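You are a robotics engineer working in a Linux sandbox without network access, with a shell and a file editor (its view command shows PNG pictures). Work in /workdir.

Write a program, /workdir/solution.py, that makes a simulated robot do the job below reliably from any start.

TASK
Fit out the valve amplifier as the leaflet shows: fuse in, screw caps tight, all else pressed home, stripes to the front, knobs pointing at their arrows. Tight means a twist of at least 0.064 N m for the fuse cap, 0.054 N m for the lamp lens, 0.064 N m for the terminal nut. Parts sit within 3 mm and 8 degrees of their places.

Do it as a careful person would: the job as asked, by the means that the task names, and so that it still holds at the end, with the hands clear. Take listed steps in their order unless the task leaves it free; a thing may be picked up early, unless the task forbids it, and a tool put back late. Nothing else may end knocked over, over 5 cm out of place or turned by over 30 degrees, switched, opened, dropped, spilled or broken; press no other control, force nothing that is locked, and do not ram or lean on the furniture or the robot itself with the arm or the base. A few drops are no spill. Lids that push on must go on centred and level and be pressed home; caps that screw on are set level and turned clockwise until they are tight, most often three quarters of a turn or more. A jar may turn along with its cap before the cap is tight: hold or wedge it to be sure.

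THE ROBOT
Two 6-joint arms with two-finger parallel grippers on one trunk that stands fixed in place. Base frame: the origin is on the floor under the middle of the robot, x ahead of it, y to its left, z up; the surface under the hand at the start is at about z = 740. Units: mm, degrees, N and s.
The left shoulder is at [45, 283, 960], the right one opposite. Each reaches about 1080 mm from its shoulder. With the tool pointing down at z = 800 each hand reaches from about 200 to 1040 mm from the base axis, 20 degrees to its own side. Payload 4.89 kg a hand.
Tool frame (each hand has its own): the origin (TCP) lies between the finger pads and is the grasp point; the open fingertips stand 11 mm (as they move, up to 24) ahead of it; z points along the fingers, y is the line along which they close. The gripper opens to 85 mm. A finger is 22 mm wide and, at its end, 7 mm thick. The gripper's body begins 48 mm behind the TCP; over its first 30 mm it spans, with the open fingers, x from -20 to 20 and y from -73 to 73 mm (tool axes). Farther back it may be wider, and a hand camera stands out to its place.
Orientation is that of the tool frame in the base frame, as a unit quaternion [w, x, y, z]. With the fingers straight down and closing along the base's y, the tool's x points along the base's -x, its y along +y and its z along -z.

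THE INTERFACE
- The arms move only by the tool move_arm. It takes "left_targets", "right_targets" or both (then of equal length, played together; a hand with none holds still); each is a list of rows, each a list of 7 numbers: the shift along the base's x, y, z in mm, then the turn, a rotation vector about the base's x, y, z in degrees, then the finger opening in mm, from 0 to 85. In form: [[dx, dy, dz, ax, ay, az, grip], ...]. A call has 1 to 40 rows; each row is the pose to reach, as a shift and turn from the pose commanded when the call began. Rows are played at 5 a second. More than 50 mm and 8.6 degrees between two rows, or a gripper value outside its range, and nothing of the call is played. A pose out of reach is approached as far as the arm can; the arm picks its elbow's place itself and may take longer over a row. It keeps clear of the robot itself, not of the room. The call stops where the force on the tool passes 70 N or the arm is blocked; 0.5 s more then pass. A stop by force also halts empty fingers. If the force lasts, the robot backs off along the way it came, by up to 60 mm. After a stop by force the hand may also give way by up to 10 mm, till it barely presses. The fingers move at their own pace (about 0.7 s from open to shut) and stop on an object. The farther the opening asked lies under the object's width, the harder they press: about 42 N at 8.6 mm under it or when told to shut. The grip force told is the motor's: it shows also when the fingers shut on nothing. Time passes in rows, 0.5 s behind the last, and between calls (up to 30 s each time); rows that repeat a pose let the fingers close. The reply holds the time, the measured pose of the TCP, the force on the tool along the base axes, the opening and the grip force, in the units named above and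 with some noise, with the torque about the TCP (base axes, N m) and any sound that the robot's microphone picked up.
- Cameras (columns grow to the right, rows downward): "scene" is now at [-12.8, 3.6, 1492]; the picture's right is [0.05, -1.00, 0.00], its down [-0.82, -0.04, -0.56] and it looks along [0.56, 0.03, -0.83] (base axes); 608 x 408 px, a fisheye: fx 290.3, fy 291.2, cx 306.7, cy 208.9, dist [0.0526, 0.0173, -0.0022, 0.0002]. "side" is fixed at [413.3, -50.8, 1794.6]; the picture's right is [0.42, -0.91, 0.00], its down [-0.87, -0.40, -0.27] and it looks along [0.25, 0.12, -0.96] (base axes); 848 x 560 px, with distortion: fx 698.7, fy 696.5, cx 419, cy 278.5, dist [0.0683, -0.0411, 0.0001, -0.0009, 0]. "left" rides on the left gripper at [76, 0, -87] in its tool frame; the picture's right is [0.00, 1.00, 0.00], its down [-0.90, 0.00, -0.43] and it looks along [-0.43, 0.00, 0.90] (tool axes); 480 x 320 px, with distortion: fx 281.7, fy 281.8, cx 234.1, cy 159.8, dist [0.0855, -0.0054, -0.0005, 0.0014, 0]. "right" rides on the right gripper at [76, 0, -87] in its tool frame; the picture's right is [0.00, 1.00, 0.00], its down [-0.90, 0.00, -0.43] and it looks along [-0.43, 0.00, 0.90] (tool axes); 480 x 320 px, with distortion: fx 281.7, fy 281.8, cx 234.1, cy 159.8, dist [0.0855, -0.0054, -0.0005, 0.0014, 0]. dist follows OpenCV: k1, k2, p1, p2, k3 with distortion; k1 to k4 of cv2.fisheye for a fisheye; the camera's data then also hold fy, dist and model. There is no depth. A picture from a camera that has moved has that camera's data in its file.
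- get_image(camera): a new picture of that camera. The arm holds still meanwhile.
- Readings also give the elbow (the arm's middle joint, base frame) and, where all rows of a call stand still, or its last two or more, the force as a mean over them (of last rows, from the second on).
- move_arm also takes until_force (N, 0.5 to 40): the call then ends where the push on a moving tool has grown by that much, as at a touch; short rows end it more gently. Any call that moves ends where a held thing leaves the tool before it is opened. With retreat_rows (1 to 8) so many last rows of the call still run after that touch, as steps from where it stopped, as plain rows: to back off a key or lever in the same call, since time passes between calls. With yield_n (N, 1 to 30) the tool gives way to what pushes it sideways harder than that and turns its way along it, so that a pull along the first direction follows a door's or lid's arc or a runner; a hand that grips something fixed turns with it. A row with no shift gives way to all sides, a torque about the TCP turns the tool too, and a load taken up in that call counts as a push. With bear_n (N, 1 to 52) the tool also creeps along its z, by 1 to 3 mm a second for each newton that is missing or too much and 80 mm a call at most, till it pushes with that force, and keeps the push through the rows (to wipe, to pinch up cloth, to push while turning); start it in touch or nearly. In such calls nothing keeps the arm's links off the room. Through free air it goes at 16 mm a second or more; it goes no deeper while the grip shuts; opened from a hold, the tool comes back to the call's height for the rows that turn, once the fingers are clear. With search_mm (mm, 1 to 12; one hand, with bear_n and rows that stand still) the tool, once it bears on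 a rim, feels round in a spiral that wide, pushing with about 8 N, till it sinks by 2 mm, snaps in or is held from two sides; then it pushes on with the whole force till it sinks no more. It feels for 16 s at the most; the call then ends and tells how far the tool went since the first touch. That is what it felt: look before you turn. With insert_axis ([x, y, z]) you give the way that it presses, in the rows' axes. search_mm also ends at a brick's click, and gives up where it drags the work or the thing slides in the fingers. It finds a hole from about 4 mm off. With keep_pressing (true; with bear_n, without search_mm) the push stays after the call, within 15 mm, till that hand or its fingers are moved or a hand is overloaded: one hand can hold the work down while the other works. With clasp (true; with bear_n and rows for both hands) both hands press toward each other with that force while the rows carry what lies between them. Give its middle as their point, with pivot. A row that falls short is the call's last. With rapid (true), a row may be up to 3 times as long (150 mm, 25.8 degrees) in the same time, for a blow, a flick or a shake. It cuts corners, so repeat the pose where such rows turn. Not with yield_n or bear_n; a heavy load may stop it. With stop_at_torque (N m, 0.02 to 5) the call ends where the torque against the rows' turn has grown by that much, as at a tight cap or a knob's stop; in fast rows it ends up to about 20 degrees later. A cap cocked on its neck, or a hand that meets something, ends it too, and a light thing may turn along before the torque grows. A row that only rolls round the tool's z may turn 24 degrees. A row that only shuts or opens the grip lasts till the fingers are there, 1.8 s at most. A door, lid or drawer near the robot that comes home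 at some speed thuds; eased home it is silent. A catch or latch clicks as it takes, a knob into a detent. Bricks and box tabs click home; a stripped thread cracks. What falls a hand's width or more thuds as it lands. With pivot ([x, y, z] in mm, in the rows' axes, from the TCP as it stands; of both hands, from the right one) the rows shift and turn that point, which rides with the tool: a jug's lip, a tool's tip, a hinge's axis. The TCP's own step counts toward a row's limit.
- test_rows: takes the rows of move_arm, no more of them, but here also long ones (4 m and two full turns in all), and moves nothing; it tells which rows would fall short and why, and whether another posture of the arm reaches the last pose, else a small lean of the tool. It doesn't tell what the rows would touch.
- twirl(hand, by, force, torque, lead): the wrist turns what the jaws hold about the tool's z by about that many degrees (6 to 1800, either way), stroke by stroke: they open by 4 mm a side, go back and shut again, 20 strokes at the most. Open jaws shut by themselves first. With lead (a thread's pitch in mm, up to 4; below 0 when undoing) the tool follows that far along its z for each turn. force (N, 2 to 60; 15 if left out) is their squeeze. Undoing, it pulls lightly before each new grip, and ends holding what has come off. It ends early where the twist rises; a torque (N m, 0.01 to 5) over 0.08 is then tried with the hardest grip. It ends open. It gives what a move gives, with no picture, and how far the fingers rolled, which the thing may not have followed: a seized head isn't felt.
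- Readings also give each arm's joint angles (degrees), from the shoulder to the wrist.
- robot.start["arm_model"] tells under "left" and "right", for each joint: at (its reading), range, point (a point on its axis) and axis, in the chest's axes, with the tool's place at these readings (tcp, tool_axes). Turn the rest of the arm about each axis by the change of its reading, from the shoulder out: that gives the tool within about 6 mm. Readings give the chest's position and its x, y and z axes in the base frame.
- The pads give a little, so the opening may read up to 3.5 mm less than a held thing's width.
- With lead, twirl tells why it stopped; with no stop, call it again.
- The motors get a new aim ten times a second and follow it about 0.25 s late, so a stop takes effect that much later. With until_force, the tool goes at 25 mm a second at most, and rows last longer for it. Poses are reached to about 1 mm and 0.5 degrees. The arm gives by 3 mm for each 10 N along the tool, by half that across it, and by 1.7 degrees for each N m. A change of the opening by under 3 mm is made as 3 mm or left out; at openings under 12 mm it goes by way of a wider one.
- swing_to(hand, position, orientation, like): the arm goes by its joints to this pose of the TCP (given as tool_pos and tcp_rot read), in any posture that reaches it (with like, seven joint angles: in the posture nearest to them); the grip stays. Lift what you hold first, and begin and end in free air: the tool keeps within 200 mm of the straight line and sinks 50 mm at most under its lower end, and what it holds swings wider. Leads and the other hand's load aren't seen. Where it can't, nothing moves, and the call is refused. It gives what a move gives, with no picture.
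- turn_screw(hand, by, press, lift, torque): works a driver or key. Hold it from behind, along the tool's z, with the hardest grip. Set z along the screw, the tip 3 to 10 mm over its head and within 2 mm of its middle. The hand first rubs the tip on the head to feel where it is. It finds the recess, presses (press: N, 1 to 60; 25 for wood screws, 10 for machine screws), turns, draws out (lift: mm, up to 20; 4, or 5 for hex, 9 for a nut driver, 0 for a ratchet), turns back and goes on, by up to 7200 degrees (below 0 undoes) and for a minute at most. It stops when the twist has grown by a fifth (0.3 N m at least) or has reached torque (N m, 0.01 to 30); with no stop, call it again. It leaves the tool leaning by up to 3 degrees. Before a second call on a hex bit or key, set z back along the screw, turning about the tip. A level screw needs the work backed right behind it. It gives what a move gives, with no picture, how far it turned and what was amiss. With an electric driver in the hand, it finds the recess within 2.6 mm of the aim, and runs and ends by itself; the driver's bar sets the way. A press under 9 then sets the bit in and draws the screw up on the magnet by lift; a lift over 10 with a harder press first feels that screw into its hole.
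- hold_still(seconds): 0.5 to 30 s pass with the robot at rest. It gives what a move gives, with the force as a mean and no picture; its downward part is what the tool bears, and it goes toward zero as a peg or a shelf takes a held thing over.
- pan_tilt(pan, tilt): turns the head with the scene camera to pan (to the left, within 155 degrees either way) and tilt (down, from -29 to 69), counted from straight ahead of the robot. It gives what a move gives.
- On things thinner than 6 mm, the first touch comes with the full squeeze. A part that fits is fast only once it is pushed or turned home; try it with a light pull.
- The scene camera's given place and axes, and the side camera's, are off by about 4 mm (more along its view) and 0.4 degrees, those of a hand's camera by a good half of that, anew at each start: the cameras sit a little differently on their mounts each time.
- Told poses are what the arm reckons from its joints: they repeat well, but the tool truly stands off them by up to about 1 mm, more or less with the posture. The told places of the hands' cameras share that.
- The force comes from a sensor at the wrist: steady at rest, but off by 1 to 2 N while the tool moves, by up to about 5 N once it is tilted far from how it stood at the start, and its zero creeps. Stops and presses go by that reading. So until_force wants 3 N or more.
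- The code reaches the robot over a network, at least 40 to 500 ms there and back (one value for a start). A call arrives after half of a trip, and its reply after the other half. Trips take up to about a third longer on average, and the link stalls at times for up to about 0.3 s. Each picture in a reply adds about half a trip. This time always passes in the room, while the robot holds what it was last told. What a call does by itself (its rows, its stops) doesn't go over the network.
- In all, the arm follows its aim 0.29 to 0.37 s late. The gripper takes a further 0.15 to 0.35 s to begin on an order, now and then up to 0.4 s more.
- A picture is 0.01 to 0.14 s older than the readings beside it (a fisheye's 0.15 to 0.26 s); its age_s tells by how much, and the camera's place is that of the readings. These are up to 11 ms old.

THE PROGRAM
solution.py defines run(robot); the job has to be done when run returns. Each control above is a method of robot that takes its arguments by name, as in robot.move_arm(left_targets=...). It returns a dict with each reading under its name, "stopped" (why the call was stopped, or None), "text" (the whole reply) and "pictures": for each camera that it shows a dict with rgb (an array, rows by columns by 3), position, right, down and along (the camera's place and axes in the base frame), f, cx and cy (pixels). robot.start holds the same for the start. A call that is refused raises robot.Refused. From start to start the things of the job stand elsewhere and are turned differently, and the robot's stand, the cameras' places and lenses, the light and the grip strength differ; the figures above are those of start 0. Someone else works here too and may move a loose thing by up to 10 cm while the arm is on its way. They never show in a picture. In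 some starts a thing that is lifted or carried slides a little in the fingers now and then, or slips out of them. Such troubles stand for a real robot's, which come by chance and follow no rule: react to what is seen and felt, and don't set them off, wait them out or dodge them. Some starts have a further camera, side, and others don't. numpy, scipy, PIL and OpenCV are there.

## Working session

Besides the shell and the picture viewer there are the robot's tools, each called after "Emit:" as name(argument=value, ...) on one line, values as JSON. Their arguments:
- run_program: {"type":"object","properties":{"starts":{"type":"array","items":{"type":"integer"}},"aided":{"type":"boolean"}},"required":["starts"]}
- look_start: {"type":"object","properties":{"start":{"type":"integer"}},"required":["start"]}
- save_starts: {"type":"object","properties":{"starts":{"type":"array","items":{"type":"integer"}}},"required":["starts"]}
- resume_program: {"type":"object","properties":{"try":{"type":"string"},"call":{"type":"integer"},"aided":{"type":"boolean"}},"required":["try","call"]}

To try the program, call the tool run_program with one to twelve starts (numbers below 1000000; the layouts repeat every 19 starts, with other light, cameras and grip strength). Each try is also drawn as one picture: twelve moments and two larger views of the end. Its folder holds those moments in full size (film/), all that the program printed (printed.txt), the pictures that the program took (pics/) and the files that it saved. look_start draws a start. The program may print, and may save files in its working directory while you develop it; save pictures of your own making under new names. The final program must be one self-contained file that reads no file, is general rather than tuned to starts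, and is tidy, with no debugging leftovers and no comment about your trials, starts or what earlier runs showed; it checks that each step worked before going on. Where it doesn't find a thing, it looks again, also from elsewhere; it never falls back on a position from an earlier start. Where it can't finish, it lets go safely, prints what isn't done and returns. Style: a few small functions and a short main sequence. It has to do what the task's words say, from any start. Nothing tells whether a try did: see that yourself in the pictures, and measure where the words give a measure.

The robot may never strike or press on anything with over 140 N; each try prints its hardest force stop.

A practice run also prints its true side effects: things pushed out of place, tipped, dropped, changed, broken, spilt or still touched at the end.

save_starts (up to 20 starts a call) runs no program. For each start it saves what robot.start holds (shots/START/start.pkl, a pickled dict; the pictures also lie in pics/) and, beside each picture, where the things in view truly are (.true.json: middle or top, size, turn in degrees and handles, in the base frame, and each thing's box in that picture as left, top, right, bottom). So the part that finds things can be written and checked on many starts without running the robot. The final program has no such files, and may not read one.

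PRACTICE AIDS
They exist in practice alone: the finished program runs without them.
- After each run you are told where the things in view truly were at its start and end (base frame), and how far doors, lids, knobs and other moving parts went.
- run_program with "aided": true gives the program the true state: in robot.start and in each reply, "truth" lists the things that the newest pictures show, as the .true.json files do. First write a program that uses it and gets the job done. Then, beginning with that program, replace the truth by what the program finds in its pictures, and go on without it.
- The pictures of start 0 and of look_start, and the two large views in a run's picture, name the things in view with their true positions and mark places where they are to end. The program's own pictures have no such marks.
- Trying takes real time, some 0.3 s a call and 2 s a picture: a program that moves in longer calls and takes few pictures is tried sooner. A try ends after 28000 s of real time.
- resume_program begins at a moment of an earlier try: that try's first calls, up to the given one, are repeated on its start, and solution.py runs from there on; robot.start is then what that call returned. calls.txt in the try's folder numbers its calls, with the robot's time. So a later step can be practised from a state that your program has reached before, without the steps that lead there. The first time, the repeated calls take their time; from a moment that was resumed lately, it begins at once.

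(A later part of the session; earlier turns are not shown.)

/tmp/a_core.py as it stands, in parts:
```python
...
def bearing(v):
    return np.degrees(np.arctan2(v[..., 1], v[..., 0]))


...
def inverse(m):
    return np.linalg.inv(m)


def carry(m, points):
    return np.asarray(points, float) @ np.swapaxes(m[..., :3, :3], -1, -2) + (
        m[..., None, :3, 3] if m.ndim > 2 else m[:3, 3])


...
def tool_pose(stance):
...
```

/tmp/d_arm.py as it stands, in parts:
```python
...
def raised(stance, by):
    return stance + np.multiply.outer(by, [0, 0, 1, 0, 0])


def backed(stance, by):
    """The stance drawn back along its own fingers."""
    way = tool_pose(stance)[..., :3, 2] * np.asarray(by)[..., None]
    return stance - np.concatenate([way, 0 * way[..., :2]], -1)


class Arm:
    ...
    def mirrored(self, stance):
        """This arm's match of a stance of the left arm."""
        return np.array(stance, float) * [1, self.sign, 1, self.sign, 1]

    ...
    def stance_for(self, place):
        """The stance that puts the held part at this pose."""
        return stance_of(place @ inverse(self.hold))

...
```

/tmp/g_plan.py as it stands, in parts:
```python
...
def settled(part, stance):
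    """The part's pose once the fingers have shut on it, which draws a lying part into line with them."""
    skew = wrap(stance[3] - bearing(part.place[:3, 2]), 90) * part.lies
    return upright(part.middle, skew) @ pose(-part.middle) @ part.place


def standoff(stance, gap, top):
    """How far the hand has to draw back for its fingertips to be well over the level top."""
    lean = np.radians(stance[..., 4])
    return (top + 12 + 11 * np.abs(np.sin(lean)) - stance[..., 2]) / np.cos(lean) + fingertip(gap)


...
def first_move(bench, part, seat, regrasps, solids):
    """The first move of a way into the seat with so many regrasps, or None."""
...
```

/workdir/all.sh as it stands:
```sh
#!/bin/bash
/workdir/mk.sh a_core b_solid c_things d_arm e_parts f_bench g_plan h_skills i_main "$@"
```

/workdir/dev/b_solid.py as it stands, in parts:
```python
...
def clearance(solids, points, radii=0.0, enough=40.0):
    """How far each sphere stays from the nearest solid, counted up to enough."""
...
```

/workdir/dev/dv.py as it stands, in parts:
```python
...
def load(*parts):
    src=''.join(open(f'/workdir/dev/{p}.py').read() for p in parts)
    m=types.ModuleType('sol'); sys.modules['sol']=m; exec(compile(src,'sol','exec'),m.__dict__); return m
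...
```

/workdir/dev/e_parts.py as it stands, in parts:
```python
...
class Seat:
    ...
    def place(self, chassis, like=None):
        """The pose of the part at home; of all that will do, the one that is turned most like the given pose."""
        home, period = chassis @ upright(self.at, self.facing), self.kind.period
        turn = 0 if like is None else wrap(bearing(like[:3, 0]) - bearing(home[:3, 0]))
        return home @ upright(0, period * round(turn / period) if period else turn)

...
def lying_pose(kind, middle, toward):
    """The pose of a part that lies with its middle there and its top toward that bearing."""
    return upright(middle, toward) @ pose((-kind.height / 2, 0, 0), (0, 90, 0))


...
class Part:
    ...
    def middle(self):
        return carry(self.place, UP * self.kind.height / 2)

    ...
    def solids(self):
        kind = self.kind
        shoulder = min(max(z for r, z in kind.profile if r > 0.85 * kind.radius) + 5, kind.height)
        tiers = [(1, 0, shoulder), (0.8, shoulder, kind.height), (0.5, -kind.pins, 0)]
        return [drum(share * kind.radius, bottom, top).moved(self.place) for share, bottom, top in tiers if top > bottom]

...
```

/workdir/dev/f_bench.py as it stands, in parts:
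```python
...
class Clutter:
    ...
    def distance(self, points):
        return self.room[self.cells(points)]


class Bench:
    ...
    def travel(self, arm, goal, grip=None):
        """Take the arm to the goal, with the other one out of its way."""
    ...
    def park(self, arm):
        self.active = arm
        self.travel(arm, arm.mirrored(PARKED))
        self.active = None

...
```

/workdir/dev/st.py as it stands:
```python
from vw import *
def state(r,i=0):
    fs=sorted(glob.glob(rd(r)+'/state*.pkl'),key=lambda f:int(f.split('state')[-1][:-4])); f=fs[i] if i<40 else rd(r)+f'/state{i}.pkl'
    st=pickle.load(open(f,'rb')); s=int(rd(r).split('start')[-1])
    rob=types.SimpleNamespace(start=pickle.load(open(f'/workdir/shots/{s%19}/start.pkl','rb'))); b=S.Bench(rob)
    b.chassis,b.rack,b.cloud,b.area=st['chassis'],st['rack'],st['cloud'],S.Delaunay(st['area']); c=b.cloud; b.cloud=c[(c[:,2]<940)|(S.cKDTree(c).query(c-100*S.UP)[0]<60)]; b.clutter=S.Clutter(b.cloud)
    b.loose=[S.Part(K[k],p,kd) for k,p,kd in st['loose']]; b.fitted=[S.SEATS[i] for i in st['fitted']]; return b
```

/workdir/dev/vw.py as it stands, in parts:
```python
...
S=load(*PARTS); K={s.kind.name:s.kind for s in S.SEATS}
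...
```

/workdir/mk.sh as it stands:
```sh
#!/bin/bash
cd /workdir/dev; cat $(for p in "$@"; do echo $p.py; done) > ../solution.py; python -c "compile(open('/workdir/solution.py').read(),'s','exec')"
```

```bash
cd /workdir/dev; cat > t78.py <<'E'
from st import *
import time
np.set_printoptions(precision=0,suppress=True,linewidth=200)
def glide(a,goal,step=0):
    a.tool=S.tool_pose(goal)
    if a.load: a.load.place=a.tool@a.hold
S.Arm.glide=glide
def sg(a,g): a.grip=a.gap=g
S.Arm.set_grip=sg
rng=np.random.default_rng(int(sys.argv[1])); N=0; t0=time.time()
D=sorted(glob.glob('/workdir/runs/03[89]_start*'))
while time.time()-t0<float(sys.argv[2]):
    d=D[rng.integers(len(D))]; si=int(rng.choice([8,9,9,12,13])); 
    try: b=state(d,si)
    except Exception: continue
    seat=[s for s in S.SEATS if s not in b.fitted][0]; ps=[p for p in b.loose if p.kind is seat.kind and p.lies]
    if not ps: continue
    part=max(ps,key=lambda p:p.middle[0]) if rng.random()<.7 else ps[0]
    for _ in range(50):
        mid=part.middle+np.r_[rng.uniform(-60,60,2),0]; new=S.Part(part.kind,S.lying_pose(part.kind,mid,rng.uniform(0,360)))
        pts=S.carry(new.place,np.outer(np.linspace(-part.kind.pins,part.kind.height,7),S.UP))
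        if S.clearance(b.solids(part),pts).min()>part.kind.radius+3 and b.clutter.distance(pts).min()>part.kind.radius+6: break
    else: continue
    part.place=new.place
    for a in b.arms: glide(a,a.mirrored(S.PARKED))
    N+=1; note=f"{d.split('/')[-1]} s{si} {mid} {S.bearing(part.place[:3,2]):.0f}"; step=''
    try:
        for _ in range(4):
            plans=((r,S.first_move(b,part,seat,r,b.solids(part))) for r in range(3))
            r,m=next((p for p in plans if p[1]),(0,None))
            if m is None: print(note,'no plan',part.lies,flush=True); break
            arm=m.arm; step=f'pick {arm.side} {m.pick}'
            b.travel(arm,S.backed(m.pick,S.standoff(m.pick,m.opening,part.top)),m.opening)
            glide(arm,m.pick); sg(arm,m.width); b.loose.remove(part); arm.load=part; arm.hold=S.inverse(arm.tool)@S.settled(part,m.pick)
            glide(arm,S.raised(m.pick,part.lift)); rest=S.Part(part.kind,m.target); goal=arm.stance_for(m.target); step+=f' put {goal}'
            b.travel(arm,S.raised(goal,(rest.lift+(0 if rest.lies else rest.kind.slide-10)) if r else seat.hover))
            glide(arm,goal); arm.load=None; part.place=m.target; b.loose.append(part); sg(arm,m.width+9)
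            glide(arm,S.backed(goal,S.standoff(goal,arm.gap,part.top))); step+=' leave'
            part.keyed=not part.lies
            if not r: b.park(arm); break
    except S.Trouble as e: print(note,e,step,flush=True)
print('N',N)
E
(OMP_NUM_THREADS=1 python t78.py 1 480 > /tmp/a1 2>&1 &); OMP_NUM_THREADS=1 python t78.py 2 480 > /tmp/a2 2>&1; sleep 20; cat /tmp/a1 /tmp/a2 | cut -c1-200
```

```text
N 25
N 29
```

```bash
cd /workdir/dev; echo '{"troubles":10}' > cfg.json; cd ..; ./all.sh z_dev; cd dev; (OMP_NUM_THREADS=1 nice python t78.py 3 2400 > /tmp/a1 2>&1 &)
```

```text
(no output)
```

Emit:
run_program(starts=[212,217,222,223,224,225,226,227,228,229,230,231], aided=true)

```text
start 212: the program ran to its end; ended at 2335 s after 918 calls; force stops 0; side effects: none; picture: runs/045_start212/film.png
truly, at the start (base frame, mm): amplifier chassis middle [640.0, 95.0, 793.0], turned -90.0 degrees; cartridge fuse middle [462.0, 373.0, 760.0], turned 91.0 degrees; output valve middle [673.0, 308.0, 807.0], turned 91.0 degrees; output valve middle [672.0, 376.0, 807.0], turned 91.0 degrees; rectifier valve middle [603.0, 307.0, 796.0], turned 91.0 degrees; driver valve middle [463.0, 305.0, 780.0], turned 91.0 degrees; driver valve middle [533.0, 306.0, 780.0], turned 91.0 degrees; filter capacitor middle [494.0, 216.0, 754.0], turned -177.0 degrees; filter capacitor middle [827.0, 356.0, 754.0], turned -41.0 degrees; screening can middle [415.0, -157.0, 755.0], turned -67.0 degrees; screening can middle [518.0, -256.0, 755.0], turned 153.0 degrees; pointer knob middle [664.0, -114.0, 748.0], turned -102.0 degrees; pointer knob middle [766.0, -187.0, 748.0], turned -118.0 degrees; pointer knob middle [681.0, -159.0, 748.0], turned -71.0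 degrees; fuse cap middle [608.0, -113.0, 749.0], turned -124.0 degrees; lamp lens middle [494.0, -67.0, 749.0], turned -86.0 degrees
truly, at the end (base frame, mm): amplifier chassis middle [640.0, 95.0, 793.0], turned -90.0 degrees; cartridge fuse middle [578.0, 223.0, 808.0], turned 165.0 degrees; output valve middle [638.0, 7.0, 837.0], turned 90.0 degrees; output valve middle [638.0, 183.0, 837.0], turned 90.0 degrees; rectifier valve middle [698.0, 95.0, 826.0], turned 90.0 degrees; driver valve middle [637.0, 124.0, 810.0], turned -90.0 degrees; driver valve middle [637.0, 66.0, 810.0], turned 90.0 degrees; filter capacitor middle [698.0, 143.0, 812.0], turned 90.0 degrees; filter capacitor middle [698.0, 47.0, 812.0], turned 90.0 degrees; screening can middle [637.0, 124.0, 819.0], turned 74.0 degrees; screening can middle [637.0, 66.0, 819.0], turned -163.0 degrees; pointer knob middle [578.0, 137.0, 801.0], turned -89.0 degrees; pointer knob middle [578.0, 53.0, 801.0], turned -90.0 degrees; pointer knob middle [578.0, 95.0, 801.0], turned -90.0 degrees; fuse cap middle [578.0, 223.0, 815.0], turned -71.0 degrees; lamp lens middle [578.0, 182.0, 803.0], turned -54.0 degrees
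Looking again: the knob is not where it was seen.
The amplifier is fitted out.

start 217: the program ran to its end; ended at 2479 s after 842 calls; force stops 0; side effects: none; picture: runs/045_start217/film.png
truly, at the start (base frame, mm): amplifier chassis middle [645.0, 0.0, 793.0], turned -159.0 degrees; cartridge fuse middle [545.0, 284.0, 760.0], turned 90.0 degrees; output valve middle [755.0, 216.0, 807.0], turned 90.0 degrees; output valve middle [755.0, 284.0, 807.0], turned 90.0 degrees; rectifier valve middle [685.0, 216.0, 796.0], turned 90.0 degrees; driver valve middle [545.0, 216.0, 780.0], turned 90.0 degrees; driver valve middle [615.0, 216.0, 780.0], turned 90.0 degrees; filter capacitor middle [549.0, 165.0, 754.0], turned -100.0 degrees; filter capacitor middle [624.0, 170.0, 753.0], turned -90.0 degrees; screening can middle [530.0, -252.0, 755.0], turned 18.0 degrees; screening can middle [788.0, -246.0, 755.0], turned -117.0 degrees; pointer knob middle [780.0, -172.0, 748.0], turned 147.0 degrees; pointer knob middle [733.0, -170.0, 748.0], turned -93.0 degrees; pointer knob middle [714.0, -255.0, 748.0], turned -97.0 degrees; fuse cap middle [591.0, -212.0, 753.0], turned -103.0 degrees; lamp lens middle [551.0, -193.0, 749.0], turned -21.0 degrees
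truly, at the end (base frame, mm): amplifier chassis middle [645.0, 0.0, 793.0], turned -159.0 degrees; cartridge fuse middle [743.0, 104.0, 808.0], turned 81.0 degrees; output valve middle [562.0, -29.0, 837.0], turned 21.0 degrees; output valve middle [727.0, 34.0, 837.0], turned 21.0 degrees; rectifier valve middle [666.0, -54.0, 826.0], turned 21.0 degrees; driver valve middle [671.0, 13.0, 810.0], turned 111.0 degrees; driver valve middle [617.0, -8.0, 810.0], turned 21.0 degrees; filter capacitor middle [711.0, -38.0, 812.0], turned 21.0 degrees; filter capacitor middle [621.0, -72.0, 812.0], turned 21.0 degrees; screening can middle [671.0, 13.0, 819.0], turned 156.0 degrees; screening can middle [617.0, -8.0, 819.0], turned -113.0 degrees; pointer knob middle [584.0, 43.0, 801.0], turned -159.0 degrees; pointer knob middle [623.0, 58.0, 801.0], turned -159.0 degrees; pointer knob middle [662.0, 73.0, 801.0], turned -159.0 degrees; fuse cap middle [743.0, 103.0, 815.0], turned -98.0 degrees; lamp lens middle [704.0, 89.0, 803.0], turned 76.0 degrees
The amplifier is fitted out.

start 222: the program ran to its end; ended at 2424 s after 880 calls; force stops 0; side effects: none; picture: runs/045_start222/film.png
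truly, at the start (base frame, mm): amplifier chassis middle [740.0, 45.0, 793.0], turned -90.0 degrees; cartridge fuse middle [629.0, 325.0, 760.0], turned 91.0 degrees; output valve middle [839.0, 260.0, 807.0], turned 91.0 degrees; output valve middle [839.0, 327.0, 807.0], turned 91.0 degrees; rectifier valve middle [769.0, 259.0, 796.0], turned 91.0 degrees; driver valve middle [629.0, 257.0, 780.0], turned 91.0 degrees; driver valve middle [699.0, 258.0, 780.0], turned 91.0 degrees; filter capacitor middle [557.0, 135.0, 754.0], turned -102.0 degrees; filter capacitor middle [542.0, 311.0, 754.0], turned 122.0 degrees; screening can middle [624.0, -170.0, 755.0], turned -98.0 degrees; screening can middle [570.0, 43.0, 755.0], turned 143.0 degrees; pointer knob middle [744.0, -183.0, 748.0], turned -159.0 degrees; pointer knob middle [747.0, -230.0, 748.0], turned -83.0 degrees; pointer knob middle [579.0, -111.0, 748.0], turned -93.0 degrees; fuse cap middle [758.0, -141.0, 753.0], turned -121.0 degrees; lamp lens middle [802.0, -165.0, 749.0], turned -85.0 degrees
truly, at the end (base frame, mm): amplifier chassis middle [740.0, 45.0, 793.0], turned -90.0 degrees; cartridge fuse middle [678.0, 174.0, 808.0], turned 75.0 degrees; output valve middle [737.0, -43.0, 837.0], turned 90.0 degrees; output valve middle [737.0, 133.0, 837.0], turned 90.0 degrees; rectifier valve middle [798.0, 45.0, 826.0], turned 90.0 degrees; driver valve middle [737.0, 74.0, 810.0], turned -180.0 degrees; driver valve middle [737.0, 16.0, 810.0], turned 90.0 degrees; filter capacitor middle [798.0, -3.0, 812.0], turned 90.0 degrees; filter capacitor middle [798.0, 93.0, 812.0], turned 90.0 degrees; screening can middle [737.0, 16.0, 819.0], turned 121.0 degrees; screening can middle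 [737.0, 74.0, 819.0], turned -121.0 degrees; pointer knob middle [678.0, 45.0, 801.0], turned -90.0 degrees; pointer knob middle [678.0, 3.0, 801.0], turned -90.0 degrees; pointer knob middle [678.0, 87.0, 801.0], turned -89.0 degrees; fuse cap middle [678.0, 173.0, 815.0], turned 122.0 degrees; lamp lens middle [678.0, 132.0, 803.0], turned 162.0 degrees
Looking again: the fuse cap is not where it was seen.
The amplifier is fitted out.

start 223: the program ran to its end; ended at 2246 s after 886 calls; force stops 0; side effects: none; picture: runs/045_start223/film.png
truly, at the start (base frame, mm): amplifier chassis middle [711.0, 57.0, 793.0], turned 99.0 degrees; cartridge fuse middle [545.0, 334.0, 760.0], turned 90.0 degrees; output valve middle [755.0, 266.0, 807.0], turned 90.0 degrees; output valve middle [755.0, 334.0, 807.0], turned 90.0 degrees; rectifier valve middle [685.0, 266.0, 796.0], turned 90.0 degrees; driver valve middle [545.0, 266.0, 780.0], turned 90.0 degrees; driver valve middle [615.0, 266.0, 780.0], turned 90.0 degrees; filter capacitor middle [479.0, 98.0, 754.0], turned 22.0 degrees; filter capacitor middle [491.0, 233.0, 754.0], turned 24.0 degrees; screening can middle [618.0, -324.0, 755.0], turned -136.0 degrees; screening can middle [523.0, -133.0, 755.0], turned -123.0 degrees; pointer knob middle [809.0, -150.0, 748.0], turned -101.0 degrees; pointer knob middle [672.0, -196.0, 748.0], turned 175.0 degrees; pointer knob middle [676.0, -138.0, 748.0], turned -85.0 degrees; fuse cap middle [499.0, -227.0, 753.0], turned -63.0 degrees; lamp lens middle [526.0, -19.0, 749.0], turned -78.0 degrees
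truly, at the end (base frame, mm): amplifier chassis middle [711.0, 57.0, 793.0], turned 99.0 degrees; output valve middle [701.0, 144.0, 837.0], turned -81.0 degrees; output valve middle [728.0, -29.0, 837.0], turned -81.0 degrees; rectifier valve middle [654.0, 48.0, 826.0], turned -81.0 degrees; driver valve middle [719.0, 29.0, 810.0], turned -81.0 degrees; driver valve middle [710.0, 86.0, 810.0], turned 9.0 degrees; filter capacitor middle [662.0, 0.0, 812.0], turned -81.0 degrees; filter capacitor middle [646.0, 95.0, 812.0], turned -81.0 degrees; screening can middle [709.0, 86.0, 819.0], turned 147.0 degrees; screening can middle [719.0, 29.0, 819.0], turned 112.0 degrees; pointer knob middle [766.0, 108.0, 801.0], turned 96.0 degrees; pointer knob middle [779.0, 26.0, 801.0], turned 102.0 degrees; pointer knob middle [772.0, 67.0, 801.0], turned 100.0 degrees; fuse cap middle [793.0, -59.0, 815.0], turned -3.0 degrees; lamp lens middle [786.0, -19.0, 803.0], turned -33.0 degrees; terminal nut middle [758.0, 153.0, 803.0], turned 44.0 degrees
Looking again: the fuse cap is not where it was seen.
The amplifier is fitted out.

start 224: the program ran to its end; ended at 2472 s after 966 calls; force stops 0; side effects: none; picture: runs/045_start224/film.png
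truly, at the start (base frame, mm): amplifier chassis middle [618.0, -34.0, 793.0], turned -2.0 degrees; cartridge fuse middle [495.0, 234.0, 760.0], turned 90.0 degrees; output valve middle [705.0, 166.0, 807.0], turned 90.0 degrees; output valve middle [705.0, 234.0, 807.0], turned 90.0 degrees; rectifier valve middle [635.0, 166.0, 796.0], turned 90.0 degrees; driver valve middle [495.0, 166.0, 780.0], turned 90.0 degrees; driver valve middle [565.0, 166.0, 780.0], turned 90.0 degrees; filter capacitor middle [687.0, 100.0, 754.0], turned -120.0 degrees; filter capacitor middle [436.0, 177.0, 754.0], turned 175.0 degrees; screening can middle [588.0, -174.0, 755.0], turned -4.0 degrees; screening can middle [540.0, -420.0, 755.0], turned -3.0 degrees; pointer knob middle [723.0, -187.0, 748.0], turned -153.0 degrees; pointer knob middle [747.0, -250.0, 748.0], turned -23.0 degrees; pointer knob middle [577.0, -225.0, 748.0], turned -99.0 degrees; fuse cap middle [510.0, -318.0, 749.0], turned -160.0 degrees; lamp lens middle [621.0, -315.0, 749.0], turned -96.0 degrees
truly, at the end (base frame, mm): amplifier chassis middle [618.0, -34.0, 793.0], turned -2.0 degrees; cartridge fuse middle [487.0, -91.0, 808.0], turned 58.0 degrees; output valve middle [706.0, -40.0, 837.0], turned 178.0 degrees; output valve middle [530.0, -34.0, 837.0], turned 178.0 degrees; rectifier valve middle [620.0, 24.0, 826.0], turned 178.0 degrees; driver valve middle [589.0, -36.0, 810.0], turned 88.0 degrees; driver valve middle [647.0, -38.0, 810.0], turned 88.0 degrees; filter capacitor middle [668.0, 22.0, 812.0], turned 178.0 degrees; filter capacitor middle [572.0, 26.0, 812.0], turned 178.0 degrees; screening can middle [647.0, -38.0, 819.0], turned -170.0 degrees; screening can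 middle [589.0, -36.0, 819.0], turned -91.0 degrees; pointer knob middle [616.0, -96.0, 801.0], turned -3.0 degrees; pointer knob middle [658.0, -98.0, 801.0], turned -1.0 degrees; pointer knob middle [574.0, -94.0, 801.0], turned -1.0 degrees; fuse cap middle [488.0, -91.0, 815.0], turned -161.0 degrees; lamp lens middle [529.0, -93.0, 803.0], turned -51.0 degrees
Looking again: the screening can is not where it was seen.
The amplifier is fitted out.

start 225: the program ran to its end; ended at 2638 s after 849 calls; force stops 0; side effects: none; picture: runs/045_start225/film.png
truly, at the start (base frame, mm): amplifier chassis middle [777.0, 58.0, 793.0], turned 96.0 degrees; cartridge fuse middle [595.0, 334.0, 760.0], turned 90.0 degrees; output valve middle [805.0, 266.0, 807.0], turned 90.0 degrees; output valve middle [805.0, 334.0, 807.0], turned 90.0 degrees; rectifier valve middle [735.0, 266.0, 796.0], turned 90.0 degrees; driver valve middle [595.0, 266.0, 780.0], turned 90.0 degrees; driver valve middle [665.0, 266.0, 780.0], turned 90.0 degrees; filter capacitor middle [573.0, 4.0, 754.0], turned 27.0 degrees; filter capacitor middle [933.0, 330.0, 754.0], turned -141.0 degrees; screening can middle [591.0, -238.0, 755.0], turned -54.0 degrees; screening can middle [920.0, -228.0, 755.0], turned -4.0 degrees; pointer knob middle [728.0, -186.0, 748.0], turned -73.0 degrees; pointer knob middle [842.0, -238.0, 748.0], turned -80.0 degrees; pointer knob middle [560.0, -144.0, 748.0], turned -57.0 degrees; fuse cap middle [738.0, -130.0, 753.0], turned -121.0 degrees; lamp lens middle [632.0, 83.0, 749.0], turned 122.0 degrees
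truly, at the end (base frame, mm): amplifier chassis middle [777.0, 58.0, 793.0], turned 96.0 degrees; cartridge fuse middle [851.0, -63.0, 808.0], turned 35.0 degrees; output valve middle [789.0, -29.0, 837.0], turned -84.0 degrees; output valve middle [772.0, 146.0, 837.0], turned -84.0 degrees; rectifier valve middle [719.0, 52.0, 826.0], turned -84.0 degrees; driver valve middle [783.0, 29.0, 810.0], turned 6.0 degrees; driver valve middle [777.0, 87.0, 810.0], turned -174.0 degrees; filter capacitor middle [724.0, 5.0, 812.0], turned -84.0 degrees; filter capacitor middle [715.0, 100.0, 812.0], turned -84.0 degrees; screening can middle [783.0, 29.0, 819.0], turned 8.0 degrees; screening can middle [777.0, 87.0, 819.0], turned 73.0 degrees; pointer knob middle [839.0, 64.0, 801.0], turned 96.0 degrees; pointer knob middle [835.0, 106.0, 801.0], turned 95.0 degrees; pointer knob middle [843.0, 22.0, 801.0], turned 95.0 degrees; fuse cap middle [851.0, -63.0, 815.0], turned 21.0 degrees; lamp lens middle [847.0, -23.0, 803.0], turned 86.0 degrees
The amplifier is fitted out.

start 226: the program ran to its end; ended at 2090 s after 791 calls; force stops 0; side effects: none; picture: runs/045_start226/film.png
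truly, at the start (base frame, mm): amplifier chassis middle [740.0, -5.0, 793.0], turned -90.0 degrees; cartridge fuse middle [595.0, 284.0, 760.0], turned 90.0 degrees; output valve middle [805.0, 216.0, 807.0], turned 90.0 degrees; output valve middle [805.0, 284.0, 807.0], turned 90.0 degrees; rectifier valve middle [735.0, 216.0, 796.0], turned 90.0 degrees; driver valve middle [595.0, 216.0, 780.0], turned 90.0 degrees; driver valve middle [665.0, 216.0, 780.0], turned 90.0 degrees; filter capacitor middle [531.0, 112.0, 754.0], turned -169.0 degrees; filter capacitor middle [545.0, 9.0, 754.0], turned -41.0 degrees; screening can middle [572.0, -428.0, 755.0], turned -98.0 degrees; screening can middle [537.0, -218.0, 755.0], turned 131.0 degrees; pointer knob middle [718.0, -196.0, 748.0], turned -92.0 degrees; pointer knob middle [825.0, -234.0, 748.0], turned -70.0 degrees; pointer knob middle [661.0, -221.0, 748.0], turned -114.0 degrees; fuse cap middle [600.0, -231.0, 753.0], turned -97.0 degrees; lamp lens middle [692.0, -270.0, 749.0], turned 180.0 degrees
truly, at the end (base frame, mm): amplifier chassis middle [740.0, -5.0, 793.0], turned -90.0 degrees; cartridge fuse middle [678.0, 123.0, 808.0], turned -165.0 degrees; output valve middle [738.0, -93.0, 837.0], turned 90.0 degrees; output valve middle [737.0, 83.0, 837.0], turned 90.0 degrees; rectifier valve middle [799.0, -5.0, 826.0], turned 90.0 degrees; driver valve middle [737.0, 24.0, 810.0], turned -90.0 degrees; driver valve middle [737.0, -34.0, 810.0], turned 0.0 degrees; filter capacitor middle [798.0, 43.0, 812.0], turned 90.0 degrees; filter capacitor middle [798.0, -53.0, 812.0], turned 90.0 degrees; screening can middle [737.0, -34.0, 819.0], turned -152.0 degrees; screening can middle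 [737.0, 24.0, 819.0], turned -148.0 degrees; pointer knob middle [678.0, -5.0, 801.0], turned -89.0 degrees; pointer knob middle [678.0, -47.0, 801.0], turned -88.0 degrees; pointer knob middle [678.0, 37.0, 801.0], turned -89.0 degrees; fuse cap middle [678.0, 123.0, 815.0], turned -34.0 degrees; lamp lens middle [678.0, 82.0, 803.0], turned -88.0 degrees
The amplifier is fitted out.

start 227: the program ran to its end; ended at 2180 s after 789 calls; force stops 0; side effects: none; picture: runs/045_start227/film.png
truly, at the start (base frame, mm): amplifier chassis middle [744.0, 53.0, 793.0], turned 8.0 degrees; cartridge fuse middle [645.0, 284.0, 760.0], turned 90.0 degrees; output valve middle [855.0, 216.0, 807.0], turned 90.0 degrees; output valve middle [855.0, 284.0, 807.0], turned 90.0 degrees; rectifier valve middle [785.0, 216.0, 796.0], turned 90.0 degrees; driver valve middle [645.0, 216.0, 780.0], turned 90.0 degrees; driver valve middle [715.0, 216.0, 780.0], turned 90.0 degrees; filter capacitor middle [785.0, 284.0, 781.0], turned 90.0 degrees; filter capacitor middle [561.0, 218.0, 754.0], turned 99.0 degrees; screening can middle [654.0, -173.0, 755.0], turned 68.0 degrees; screening can middle [785.0, -130.0, 755.0], turned -107.0 degrees; pointer knob middle [905.0, -224.0, 748.0], turned -88.0 degrees; pointer knob middle [776.0, -247.0, 748.0], turned -73.0 degrees; pointer knob middle [702.0, -243.0, 748.0], turned -77.0 degrees; fuse cap middle [801.0, -191.0, 753.0], turned -65.0 degrees; lamp lens middle [863.0, -187.0, 749.0], turned -88.0 degrees
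truly, at the end (base frame, mm): amplifier chassis middle [744.0, 53.0, 793.0], turned 8.0 degrees; cartridge fuse middle [626.0, -26.0, 808.0], turned -157.0 degrees; output valve middle [657.0, 38.0, 837.0], turned -172.0 degrees; output valve middle [832.0, 62.0, 837.0], turned -172.0 degrees; rectifier valve middle [736.0, 110.0, 826.0], turned -172.0 degrees; driver valve middle [716.0, 46.0, 810.0], turned 98.0 degrees; driver valve middle [773.0, 54.0, 810.0], turned 98.0 degrees; filter capacitor middle [688.0, 103.0, 812.0], turned -172.0 degrees; filter capacitor middle [784.0, 117.0, 812.0], turned -172.0 degrees; screening can middle [716.0, 46.0, 819.0], turned 4.0 degrees; screening can middle [773.0, 54.0, 819.0], turned -131.0 degrees; pointer knob middle [794.0, -3.0, 801.0], turned 8.0 degrees; pointer knob middle [753.0, -8.0, 801.0], turned 8.0 degrees; pointer knob middle [711.0, -14.0, 801.0], turned 8.0 degrees; fuse cap middle [626.0, -26.0, 815.0], turned 66.0 degrees; lamp lens middle [666.0, -21.0, 803.0], turned -35.0 degrees
The amplifier is fitted out.

start 228: the program ran to its end; ended at 2570 s after 921 calls; force stops 0; side effects: none; picture: runs/045_start228/film.png
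truly, at the start (base frame, mm): amplifier chassis middle [644.0, 51.0, 793.0], turned -106.0 degrees; cartridge fuse middle [595.0, 334.0, 760.0], turned 90.0 degrees; output valve middle [805.0, 266.0, 807.0], turned 90.0 degrees; output valve middle [805.0, 334.0, 807.0], turned 90.0 degrees; rectifier valve middle [735.0, 266.0, 796.0], turned 90.0 degrees; driver valve middle [595.0, 266.0, 780.0], turned 90.0 degrees; driver valve middle [665.0, 266.0, 780.0], turned 90.0 degrees; filter capacitor middle [807.0, 73.0, 754.0], turned 50.0 degrees; filter capacitor middle [506.0, 273.0, 754.0], turned 125.0 degrees; screening can middle [923.0, -148.0, 755.0], turned 147.0 degrees; screening can middle [606.0, -193.0, 755.0], turned -46.0 degrees; pointer knob middle [803.0, -140.0, 748.0], turned 160.0 degrees; pointer knob middle [691.0, -284.0, 748.0], turned -111.0 degrees; pointer knob middle [804.0, -208.0, 748.0], turned -62.0 degrees; fuse cap middle [751.0, -163.0, 753.0], turned -111.0 degrees; lamp lens middle [831.0, -46.0, 749.0], turned 180.0 degrees
truly, at the end (base frame, mm): amplifier chassis middle [644.0, 51.0, 793.0], turned -106.0 degrees; output valve middle [666.0, 136.0, 837.0], turned 74.0 degrees; output valve middle [617.0, -33.0, 837.0], turned 74.0 degrees; rectifier valve middle [700.0, 35.0, 826.0], turned 74.0 degrees; driver valve middle [649.0, 80.0, 810.0], turned 74.0 degrees; driver valve middle [633.0, 24.0, 810.0], turned -16.0 degrees; filter capacitor middle [686.0, -11.0, 812.0], turned 74.0 degrees; filter capacitor middle [713.0, 81.0, 812.0], turned 74.0 degrees; screening can middle [633.0, 24.0, 819.0], turned 116.0 degrees; screening can middle [649.0, 80.0, 819.0], turned -48.0 degrees; pointer knob middle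 [584.0, 68.0, 801.0], turned -107.0 degrees; pointer knob middle [596.0, 109.0, 801.0], turned -106.0 degrees; pointer knob middle [573.0, 28.0, 801.0], turned -107.0 degrees; fuse cap middle [620.0, 191.0, 815.0], turned 144.0 degrees; lamp lens middle [609.0, 152.0, 803.0], turned 14.0 degrees; terminal nut middle [560.0, -15.0, 803.0], turned 18.0 degrees
Looking again: the red nut is not where it was seen.
The amplifier is fitted out.

start 229: the program ran to its end; ended at 2255 s after 915 calls; force stops 0; side effects: none; picture: runs/045_start229/film.png
truly, at the start (base frame, mm): amplifier chassis middle [640.0, 45.0, 793.0], turned -90.0 degrees; cartridge fuse middle [495.0, 334.0, 760.0], turned 90.0 degrees; output valve middle [705.0, 266.0, 807.0], turned 90.0 degrees; output valve middle [705.0, 334.0, 807.0], turned 90.0 degrees; rectifier valve middle [635.0, 266.0, 796.0], turned 90.0 degrees; driver valve middle [495.0, 266.0, 780.0], turned 90.0 degrees; driver valve middle [565.0, 266.0, 780.0], turned 90.0 degrees; filter capacitor middle [819.0, 307.0, 754.0], turned 13.0 degrees; filter capacitor middle [498.0, 192.0, 754.0], turned 126.0 degrees; screening can middle [431.0, -351.0, 755.0], turned 48.0 degrees; screening can middle [480.0, -144.0, 755.0], turned -162.0 degrees; pointer knob middle [720.0, -194.0, 748.0], turned 161.0 degrees; pointer knob middle [538.0, -236.0, 748.0], turned 64.0 degrees; pointer knob middle [473.0, -61.0, 748.0], turned -59.0 degrees; fuse cap middle [687.0, -150.0, 749.0], turned -180.0 degrees; lamp lens middle [457.0, 87.0, 749.0], turned -166.0 degrees
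truly, at the end (base frame, mm): amplifier chassis middle [640.0, 45.0, 793.0], turned -90.0 degrees; cartridge fuse middle [578.0, 173.0, 808.0], turned 164.0 degrees; output valve middle [637.0, 133.0, 837.0], turned 90.0 degrees; output valve middle [637.0, -43.0, 837.0], turned 90.0 degrees; rectifier valve middle [698.0, 45.0, 826.0], turned 90.0 degrees; driver valve middle [637.0, 74.0, 810.0], turned 0.0 degrees; driver valve middle [637.0, 16.0, 810.0], turned 90.0 degrees; filter capacitor middle [698.0, -3.0, 812.0], turned 90.0 degrees; filter capacitor middle [698.0, 93.0, 812.0], turned 90.0 degrees; screening can middle [637.0, 74.0, 819.0], turned 147.0 degrees; screening can middle [637.0, 16.0, 819.0], turned 75.0 degrees; pointer knob middle [578.0, 3.0, 801.0], turned -89.0 degrees; pointer knob middle [578.0, 45.0, 801.0], turned -92.0 degrees; pointer knob middle [578.0, 87.0, 801.0], turned -90.0 degrees; fuse cap middle [578.0, 173.0, 815.0], turned 142.0 degrees; lamp lens middle [578.0, 132.0, 803.0], turned -103.0 degrees
The amplifier is fitted out.

start 230: the program ran to its end; ended at 2536 s after 1002 calls; force stops 0; side effects: none; picture: runs/045_start230/film.png
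truly, at the start (base frame, mm): amplifier chassis middle [690.0, -105.0, 793.0], turned -90.0 degrees; cartridge fuse middle [545.0, 184.0, 760.0], turned 90.0 degrees; output valve middle [755.0, 116.0, 807.0], turned 90.0 degrees; output valve middle [755.0, 184.0, 807.0], turned 90.0 degrees; rectifier valve middle [685.0, 116.0, 796.0], turned 90.0 degrees; driver valve middle [545.0, 116.0, 780.0], turned 90.0 degrees; driver valve middle [615.0, 116.0, 780.0], turned 90.0 degrees; filter capacitor middle [924.0, 172.0, 754.0], turned 172.0 degrees; filter capacitor middle [517.0, 37.0, 754.0], turned -111.0 degrees; screening can middle [810.0, -188.0, 755.0], turned -127.0 degrees; screening can middle [529.0, -293.0, 755.0], turned -131.0 degrees; pointer knob middle [672.0, -302.0, 748.0], turned 53.0 degrees; pointer knob middle [685.0, -354.0, 748.0], turned -122.0 degrees; pointer knob middle [608.0, -314.0, 748.0], turned -92.0 degrees; fuse cap middle [640.0, -421.0, 753.0], turned -61.0 degrees; lamp lens middle [527.0, -61.0, 749.0], turned -36.0 degrees
truly, at the end (base frame, mm): amplifier chassis middle [690.0, -105.0, 793.0], turned -90.0 degrees; cartridge fuse middle [627.0, 23.0, 808.0], turned 45.0 degrees; output valve middle [687.0, -16.0, 837.0], turned 90.0 degrees; output valve middle [687.0, -193.0, 837.0], turned 90.0 degrees; rectifier valve middle [748.0, -105.0, 826.0], turned 90.0 degrees; driver valve middle [687.0, -76.0, 810.0], turned 90.0 degrees; driver valve middle [687.0, -134.0, 810.0], turned 90.0 degrees; filter capacitor middle [748.0, -153.0, 812.0], turned 90.0 degrees; filter capacitor middle [748.0, -57.0, 812.0], turned 90.0 degrees; screening can middle [687.0, -134.0, 819.0], turned -78.0 degrees; screening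 can middle [687.0, -76.0, 819.0], turned 8.0 degrees; pointer knob middle [628.0, -105.0, 801.0], turned -91.0 degrees; pointer knob middle [628.0, -147.0, 801.0], turned -89.0 degrees; pointer knob middle [628.0, -63.0, 801.0], turned -89.0 degrees; fuse cap middle [628.0, 23.0, 815.0], turned 30.0 degrees; lamp lens middle [628.0, -18.0, 803.0], turned 57.0 degrees
Looking again: the fingers did not close on the capacitor.
The amplifier is fitted out.

start 231: the program ran to its end; ended at 3324 s after 1436 calls; force stops 0; side effects: ls yellow is still touched; picture: runs/045_start231/film.png
truly, at the start (base frame, mm): amplifier chassis middle [640.0, 95.0, 793.0], turned -90.0 degrees; cartridge fuse middle [462.0, 373.0, 760.0], turned 91.0 degrees; output valve middle [673.0, 308.0, 807.0], turned 91.0 degrees; output valve middle [672.0, 376.0, 807.0], turned 91.0 degrees; rectifier valve middle [603.0, 307.0, 796.0], turned 91.0 degrees; driver valve middle [463.0, 305.0, 780.0], turned 91.0 degrees; driver valve middle [533.0, 306.0, 780.0], turned 91.0 degrees; filter capacitor middle [494.0, 216.0, 754.0], turned -177.0 degrees; filter capacitor middle [827.0, 356.0, 754.0], turned -41.0 degrees; screening can middle [415.0, -157.0, 755.0], turned -67.0 degrees; screening can middle [518.0, -256.0, 755.0], turned 153.0 degrees; pointer knob middle [664.0, -114.0, 748.0], turned -102.0 degrees; pointer knob middle [766.0, -187.0, 748.0], turned -118.0 degrees; pointer knob middle [681.0, -159.0, 748.0], turned -71.0 degrees; fuse cap middle [608.0, -113.0, 749.0], turned -124.0 degrees; lamp lens middle [494.0, -67.0, 749.0], turned -86.0 degrees
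truly, at the end (base frame, mm): amplifier chassis middle [640.0, 95.0, 793.0], turned -90.0 degrees; cartridge fuse middle [578.0, 223.0, 808.0], turned 120.0 degrees; output valve middle [673.0, 308.0, 807.0], turned 91.0 degrees; output valve middle [672.0, 376.0, 807.0], turned 91.0 degrees; rectifier valve middle [603.0, 307.0, 796.0], turned 91.0 degrees; driver valve middle [463.0, 305.0, 780.0], turned 91.0 degrees; driver valve middle [533.0, 306.0, 780.0], turned 91.0 degrees; filter capacitor middle [699.0, 149.0, 822.0], turned -93.0 degrees; filter capacitor middle [510.0, 469.0, 753.0], turned 91.0 degrees; screening can middle [415.0, -157.0, 755.0], turned -67.0 degrees; screening can middle [518.0, -256.0, 755.0], turned 153.0 degrees; pointer knob middle [578.0, 137.0, 801.0], turned -89.0 degrees; pointer knob middle [578.0, 53.0, 801.0], turned -90.0 degrees; pointer knob middle [578.0, 95.0, 801.0], turned -91.0 degrees; fuse cap middle [578.0, 223.0, 815.0], turned -121.0 degrees; lamp lens middle [578.0, 182.0, 803.0], turned -122.0 degrees
Looking again: the capacitor left the fingers.
Looking again: the capacitor does not go in.
Looking again: the capacitor is not where it was seen.
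Looking again: the capacitor does not go in.
Looking again: the fingers met something on their way to the capacitor.
Looking again: the fingers met something on their way to the capacitor.
Looking again: the fingers met something on their way to the capacitor.
Looking again: the fingers met something on their way to the capacitor.
Looking again: the fingers met something on their way to the capacitor.
Looking again: the fingers met something on their way to the capacitor.
Looking again: the fingers met something on their way to the capacitor.
dev stop
```

```bash
cd /workdir; cat /tmp/a1; grep -v "merit\|last reply" runs/045_start231/log.txt | awk '/=== 8 /{p=1} p' | awk '!(/refit -> / && $1==l){print} {l=(/refit -> /)?$1:0}' | cut -c1-175 | sed 's/  */ /g' | head -120
```

```text
038_start167 s9 [736. 100. 753.] 129 no plan True
N 104
 490 1471 fill =========== 8 capacitor real 1091 cpu 70
 490 1471 find_bottom 
 497 1486 refit -> capacitor [495.9 204.6 753.4] L93 q0.52 | err [ 1.9 -11.4 -0.6] yaw -177 tilt 90 n178
 497 1486 pattern -> -0.19
 497 1486 pattern -> 0.157
 497 1486 find_bottom -> capacitor [495.2 215.6 753.4] L-87 q0.69 | err [ 1.2 -0.4 -0.6] yaw -177 tilt 90
 497 1486 take_hold left [495.6 209.5 768.6 93.4 25. ] w27 o34 c22.2 to [531.9 373.5 760. ]
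 505 1508 refit -> capacitor [494.5 217.3 753.4] L-87 q0.60 | err [ 0.5 1.3 -0.6] yaw -177 tilt 90 n88
 509 1515 set_down [523.8 385.9 788.7 123.4 -65. ]
 510 1517 heard thud
 511 1518 STOP stopped in row 1 (left hand): the held thing left the tool; the commanded pose is now the measured one
 511 1518 TROUBLE the capacitor left the fingers ['run', 'fill_all', 'fill', 'advance', 'set_down', 'travel', 'glide', 'play', 'play', 'follow']
 511 1518 let_go 
 512 1520 survey 
 566 1599 survey -> chassis [639.8 94.8] -90.0 rack [567.6 340.1] 0.7 cloud 56603 capacitor 491,237 0.69*0.69; capacitor 831,359L 0.35*0.63; can 518,-256L 0.38*0.51; can 4
 566 1599 fill =========== 8 capacitor real 1187 cpu 83
 566 1599 find_mark 
 569 1612 refit -> capacitor [492.3 236.4 761.5] S0 q0.60 | err [ 1.3 -0.6 -10.5] dyaw 20 tilt 180 n89
 569 1612 mark_in -> 0.14 159.6
 571 1618 refit -> capacitor [491.6 236.1 761.5] S0 q0.69 | err [ 0.6 -0.9 -10.5] dyaw 20 tilt 180 n70
 571 1618 mark_in -> 0.00 -180.0
 574 1627 refit -> capacitor [491.8 235.8 761.5] S0 q0.65 | err [ 0.8 -1.2 -10.5] dyaw 20 tilt 180 n75
 574 1627 mark_in -> 0.15 157.9
 577 1634 refit -> capacitor [491.5 236.9 761.5] S0 q0.61 | err [ 0.5 -0.1 -10.5] dyaw 20 tilt 180 n89
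 577 1634 mark_in -> 0.06 -6.0
 579 1640 refit -> capacitor [492.5 235.7 761.5] S0 q0.59 | err [ 1.5 -1.3 -10.5] dyaw 20 tilt 180 n89
 579 1640 mark_in -> 0.82 160.3
 579 1640 take_hold right [492.5 235.7 788.7 385.3 0. ] w27 o41 c7.3 to [697.7 142.8 790. ]
 583 1650 refit -> capacitor [492.5 236.2 761.5] S160 q0.57 | err [ 1.5 -0.8 -10.5] dyaw -180 tilt 180 n78
 583 1650 mark_in -> 0.36 1.0
 586 1657 install 
 590 1662 mark_in -> 0.15 -0.2
 590 1662 refit_chassis -> [ 0.7 -0.9 0.6] 0.2 q0.85 n190 err [ 0.5 -1.1] HELD capacitor [697.6 143.1 852.9] S-180 q0.69 | err [ 0.6 0.1 -11.1] dyaw -180 tilt 180 gap
 592 1669 sink -> -0.7 F9 [699.7 142.4 838. 45.3 0. ] [1.1, -0.5, -2.0]
 593 1673 sink -> -0.7 F18 [699.6 142.4 838. 45.3 -0.1] [1.6, -0.2, -0.8]
 595 1676 press 
 598 1683 sink -> 10.7 F25 [697.5 143.4 878.6 45.3 -0.3] [-0.1, 0.3, 0.8]
 599 1684 press 
 601 1690 sink -> 10.9 F36 [698.4 143.2 878.8 44.9 0.3] [0.3, -0.7, 0.9]
 602 1691 is_home -> False capacitor [698.3 142.1 823. ] S-180 q0.69 | err [ 1.3 -0.9 -41. ] dyaw -180 tilt 180
 602 1691 take_hold right [698.3 142.1 850.2 45.2 0. ] w27 o41 c8.9 to [697.7 142.8 790. ]
 605 1698 refit -> capacitor [694.4 138.6 823. ] S-180 q0.39 | err [-4.6 -4.4 1. ] dyaw -180 tilt 180 n75
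 605 1698 mark_in -> 0.22 10.9
 605 1698 take_hold right [694.4 138.6 850.2 45.2 0. ] w27 o41 c7.3 to [697.7 142.8 790. ]
 607 1703 refit -> capacitor [694.2 138.3 823. ] S-180 q0.40 | err [-4.8 -4.7 1. ] dyaw -180 tilt 180 n78
 607 1703 mark_in -> 0.18 10.8
 610 1711 install 
 612 1712 mark_in -> 0.20 4.3
 612 1712 refit_chassis -> [ 1.1 -0.9 0.9] 0.2 q0.84 n191 err [ 0.9 -1.2] HELD capacitor [697.5 143.4 853.8] S180 q0.69 | err [-3.5 -4.6 0.8] dyaw 180 tilt 179 gap 26.4
 614 1718 sink -> 10.6 F9 [698. 142.2 850.9 45.4 0.1] [0.9, -0.5, -1.3]
 617 1722 is_caught -> False 0.4 [ 0. -1.1 -2.2] [ 0.2 -0.3 -2.5]
 618 1740 search r [701.2, 142.5, 850.9] [-0.2, 1.3, 4.8] [[3.1, -0.1, 0.0]]
 621 1747 sink -> 10.6 F9 [698.8 142.2 850.9 45.2 0.3] [0.5, -0.3, -0.5]
 624 1751 is_caught -> False 0.2 [ 0.9 -0.4 -1.8] [ 0.2 -0.8 -2.2]
 625 1768 search r [693.2, 143.1, 850.8] [1.6, -3.2, 5.8] [[-6.2, 0.7, -0.1]]
 628 1775 sink -> 10.7 F9 [698.3 141.9 851. 52.2 0.5] [0.4, -0.1, 0.0]
 631 1780 is_caught -> False 0.6 [ 1. -0.3 -1.7] [ 0.1 -0.5 -1.9]
 632 1797 search r [700.5, 141.7, 850.7] [-0.4, 1.9, 5.7] [[2.4, -0.1, 0.0]]
 635 1805 sink -> 10.6 F9 [698.9 142.3 850.9 38.3 0.2] [0.7, -0.6, -0.7]
 638 1809 is_caught -> False 0.2 [ 0.7 -0.2 -2.4] [ 0.2 -0.4 -2.6]
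 639 1826 search r [702.1, 141.9, 851.0] [1.2, 1.4, 5.2] [[3.0, -0.6, -0.1]]
 640 1828 TROUBLE the capacitor does not go in ['run', 'fill_all', 'fill', 'advance', 'install', 'lower_into']
 640 1828 let_go 
 641 1830 set_down [694.1 138.1 850.9 45.2 0. ]
 644 1837 sink -> 0.1 F5 [694. 138.9 851. 44.9 0.1] [0.9, -0.7, -0.4]
 647 1841 survey 
 702 1921 survey -> chassis [639.8 94.7] -90.0 rack [567.5 340. ] 0.8 cloud 56603 capacitor 694,139 0.69*0.69; capacitor 831,359L 0.34*0.64; can 518,-256L 0.38*0.50; can 4
 702 1921 fill =========== 8 capacitor real 1470 cpu 109
 702 1921 find_mark 
 705 1933 refit -> capacitor [688.1 139.2 823. ] S-180 q0.40 | err [-8.9 -4.8 1. ] dyaw -180 tilt 180 n89
 705 1933 mark_in -> 0.60 -3.2
 705 1933 take_hold right [688.1 139.2 850.2 312. 0. ] w27 o41 c7.9 to [697.8 142.7 790. ]
 708 1942 refit -> capacitor [681.4 133.7 823. ] S177 q0.19 | err [-15.6 -10.3 1. ] dyaw 177 tilt 180 n72
 713 1949 refit -> capacitor [687.6 140. 823. ] S177 q0.19 | err [-9.4 -4. 1. ] dyaw 177 tilt 180 n47
 713 1949 TROUBLE the capacitor is not where it was seen ['run', 'fill_all', 'fill', 'advance', 'take_hold', 'locate']
 713 1949 let_go 
 714 1952 survey 
 767 2030 survey -> chassis [639.7 94.7] -90.0 rack [567.5 339.8] 0.8 cloud 56603 capacitor 688,139 0.69*0.69; capacitor 831,359L 0.35*0.66; can 518,-256L 0.37*0.49; can 4
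 767 2030 fill =========== 8 capacitor real 1568 cpu 122
 767 2030 find_bottom 
 776 2058 refit -> capacitor [834.2 362.5 753.4] L-131 q0.56 | err [ 7.2 6.5 -0.6] yaw -41 tilt 90 n178
 776 2058 pattern -> -0.07
 776 2058 pattern -> 0.181
 776 2058 find_bottom -> capacitor [826.9 354.3 753.4] L49 q0.66 | err [-0.1 -1.7 -0.6] yaw -41 tilt 90
 776 2058 take_hold left [831. 358.8 768.6 228.6 25. ] w27 o41 c16.2 to [532. 373.4 760. ]
 782 2072 refit -> capacitor [826.1 354.1 753.4] L48 q0.71 | err [-0.9 -1.9 -0.6] yaw -41 tilt 90 n88
 786 2080 set_down [535.1 388.6 787.5 78.6 -65. ]
 792 2098 sink -> -1.9 F5 [535.4 388.3 785.6 78.5 -65. ] [0.9, 2.0, -2.8]
 795 2103 find_mark 
 800 2112 refit -> capacitor [532.4 372.9 781.5] S-101 q0.67 | err [ 0.4 -0.1 0.5] dyaw 60 tilt 0 n89
 800 2112 mark_in -> 0.58 -58.7
 802 2115 refit -> capacitor [532.1 373.2 781.5] S-160 q0.68 | err [0.1 0.2 0.5] dyaw 1 tilt 0 n89
 802 2115 mark_in -> 0.70 -0.2
 802 2115 take_hold left [532.1 373.2 808.7 49.6 0. ] w27 o41 c13.1 to [697.7 142.7 790. ]
 805 2122 refit -> capacitor [532.3 372.9 781.5] S-160 q0.65 | err [ 0.3 -0.1 0.5] dyaw 1 tilt 0 n78
 805 2122 mark_in -> 0.57 0.5
 808 2129 install 
 813 2136 mark_in -> 0.27 4.6
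 813 2136 refit_chassis -> [ 0.3 -0. 0.1] 0.0 q0.88 n158 err [ 0. -0.4] HELD capacitor [699.2 141.9 853.1] S180 q0.66 | err [ 1.2 -0.1 -22.9] dyaw -3 tilt 0 gap 26.4
 816 2141 sink -> 35.8 F9 [699.2 142.3 874.6 30. -0.3] [-1.9, -0.8, 2.8]
 819 2145 is_caught -> False -0.1 [ 0. -0.4 -0.2] [ 0.3 -0.4 -1.5]
 820 2162 search l [699.8, 145.1, 875.1] [-1.5, -2.0, 6.0] [[0.3, 2.2, 0.4]]
 824 2168 sink -> 36.0 F9 [699. 142.7 874.8 30. -0.1] [0.0, -0.2, -1.1]
 827 2172 is_caught -> False 0.3 [ 0.5 0.1 -1.8] [-0.1 0.1 -2.4]
 828 2189 search l [697.4, 137.1, 875.8] [-0.6, 0.5, 5.7] [[-1.8, -5.3, 1.0]]
 832 2194 sink -> 36.0 F9 [698.2 142.6 874.8 37.2 -0.1] [0.5, -0.1, -0.4]
 835 2199 is_caught -> False 0.1 [-0.6 -0.2 -1.9] [-0.3 0.1 -1.9]
 836 2216 search l [697.3, 144.1, 874.7] [0.8, -1.7, 6.0] [[-0.9, 1.5, 0.1]]
 839 2221 sink -> 36.0 F9 [699.3 142.7 874.8 23.3 0.2] [0.0, -0.9, -1.0]
 842 2225 is_caught -> False 1.3 [ 0.2 -0.7 -1.3] [-0.2 0.5 -2.7]
 843 2242 search l [697.6, 143.0, 874.7] [0.8, 0.8, 6.9] [[-1.5, 0.0, 0.2]]
 844 2244 TROUBLE the capacitor does not go in ['run', 'fill_all', 'fill', 'advance', 'install', 'lower_into']
 844 2244 let_go 
 845 2245 set_down [532.6 373.3 808.7 50.1 -0. ]
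 850 2258 sink -> -6.3 F5 [532.8 373.3 802.4 50. -0.4] [-0.1, -1.2, -1.0]
 853 2262 is_caught -> False 0.6 [-0.4 -0.7 -1.4] [-0.5 0.1 -2.8]
 856 2271 sink -> -7.0 F5 [530.8 374.3 801.7 50.1 0.2] [-0.3, -0.6, -1.2]
 859 2275 is_caught -> False 0.1 [-0.2 0.2 -1. ] [-0.3 0.2 -2.4]
 862 2283 sink -> -6.5 F5 [534.9 372.2 802.2 50.1 -0.2] [0.3, 0.1, -2.0]
 865 2288 is_caught -> False -0.6 [-0.3 -0.3 -1.7] [-0.2 -1.1 -2. ]
```

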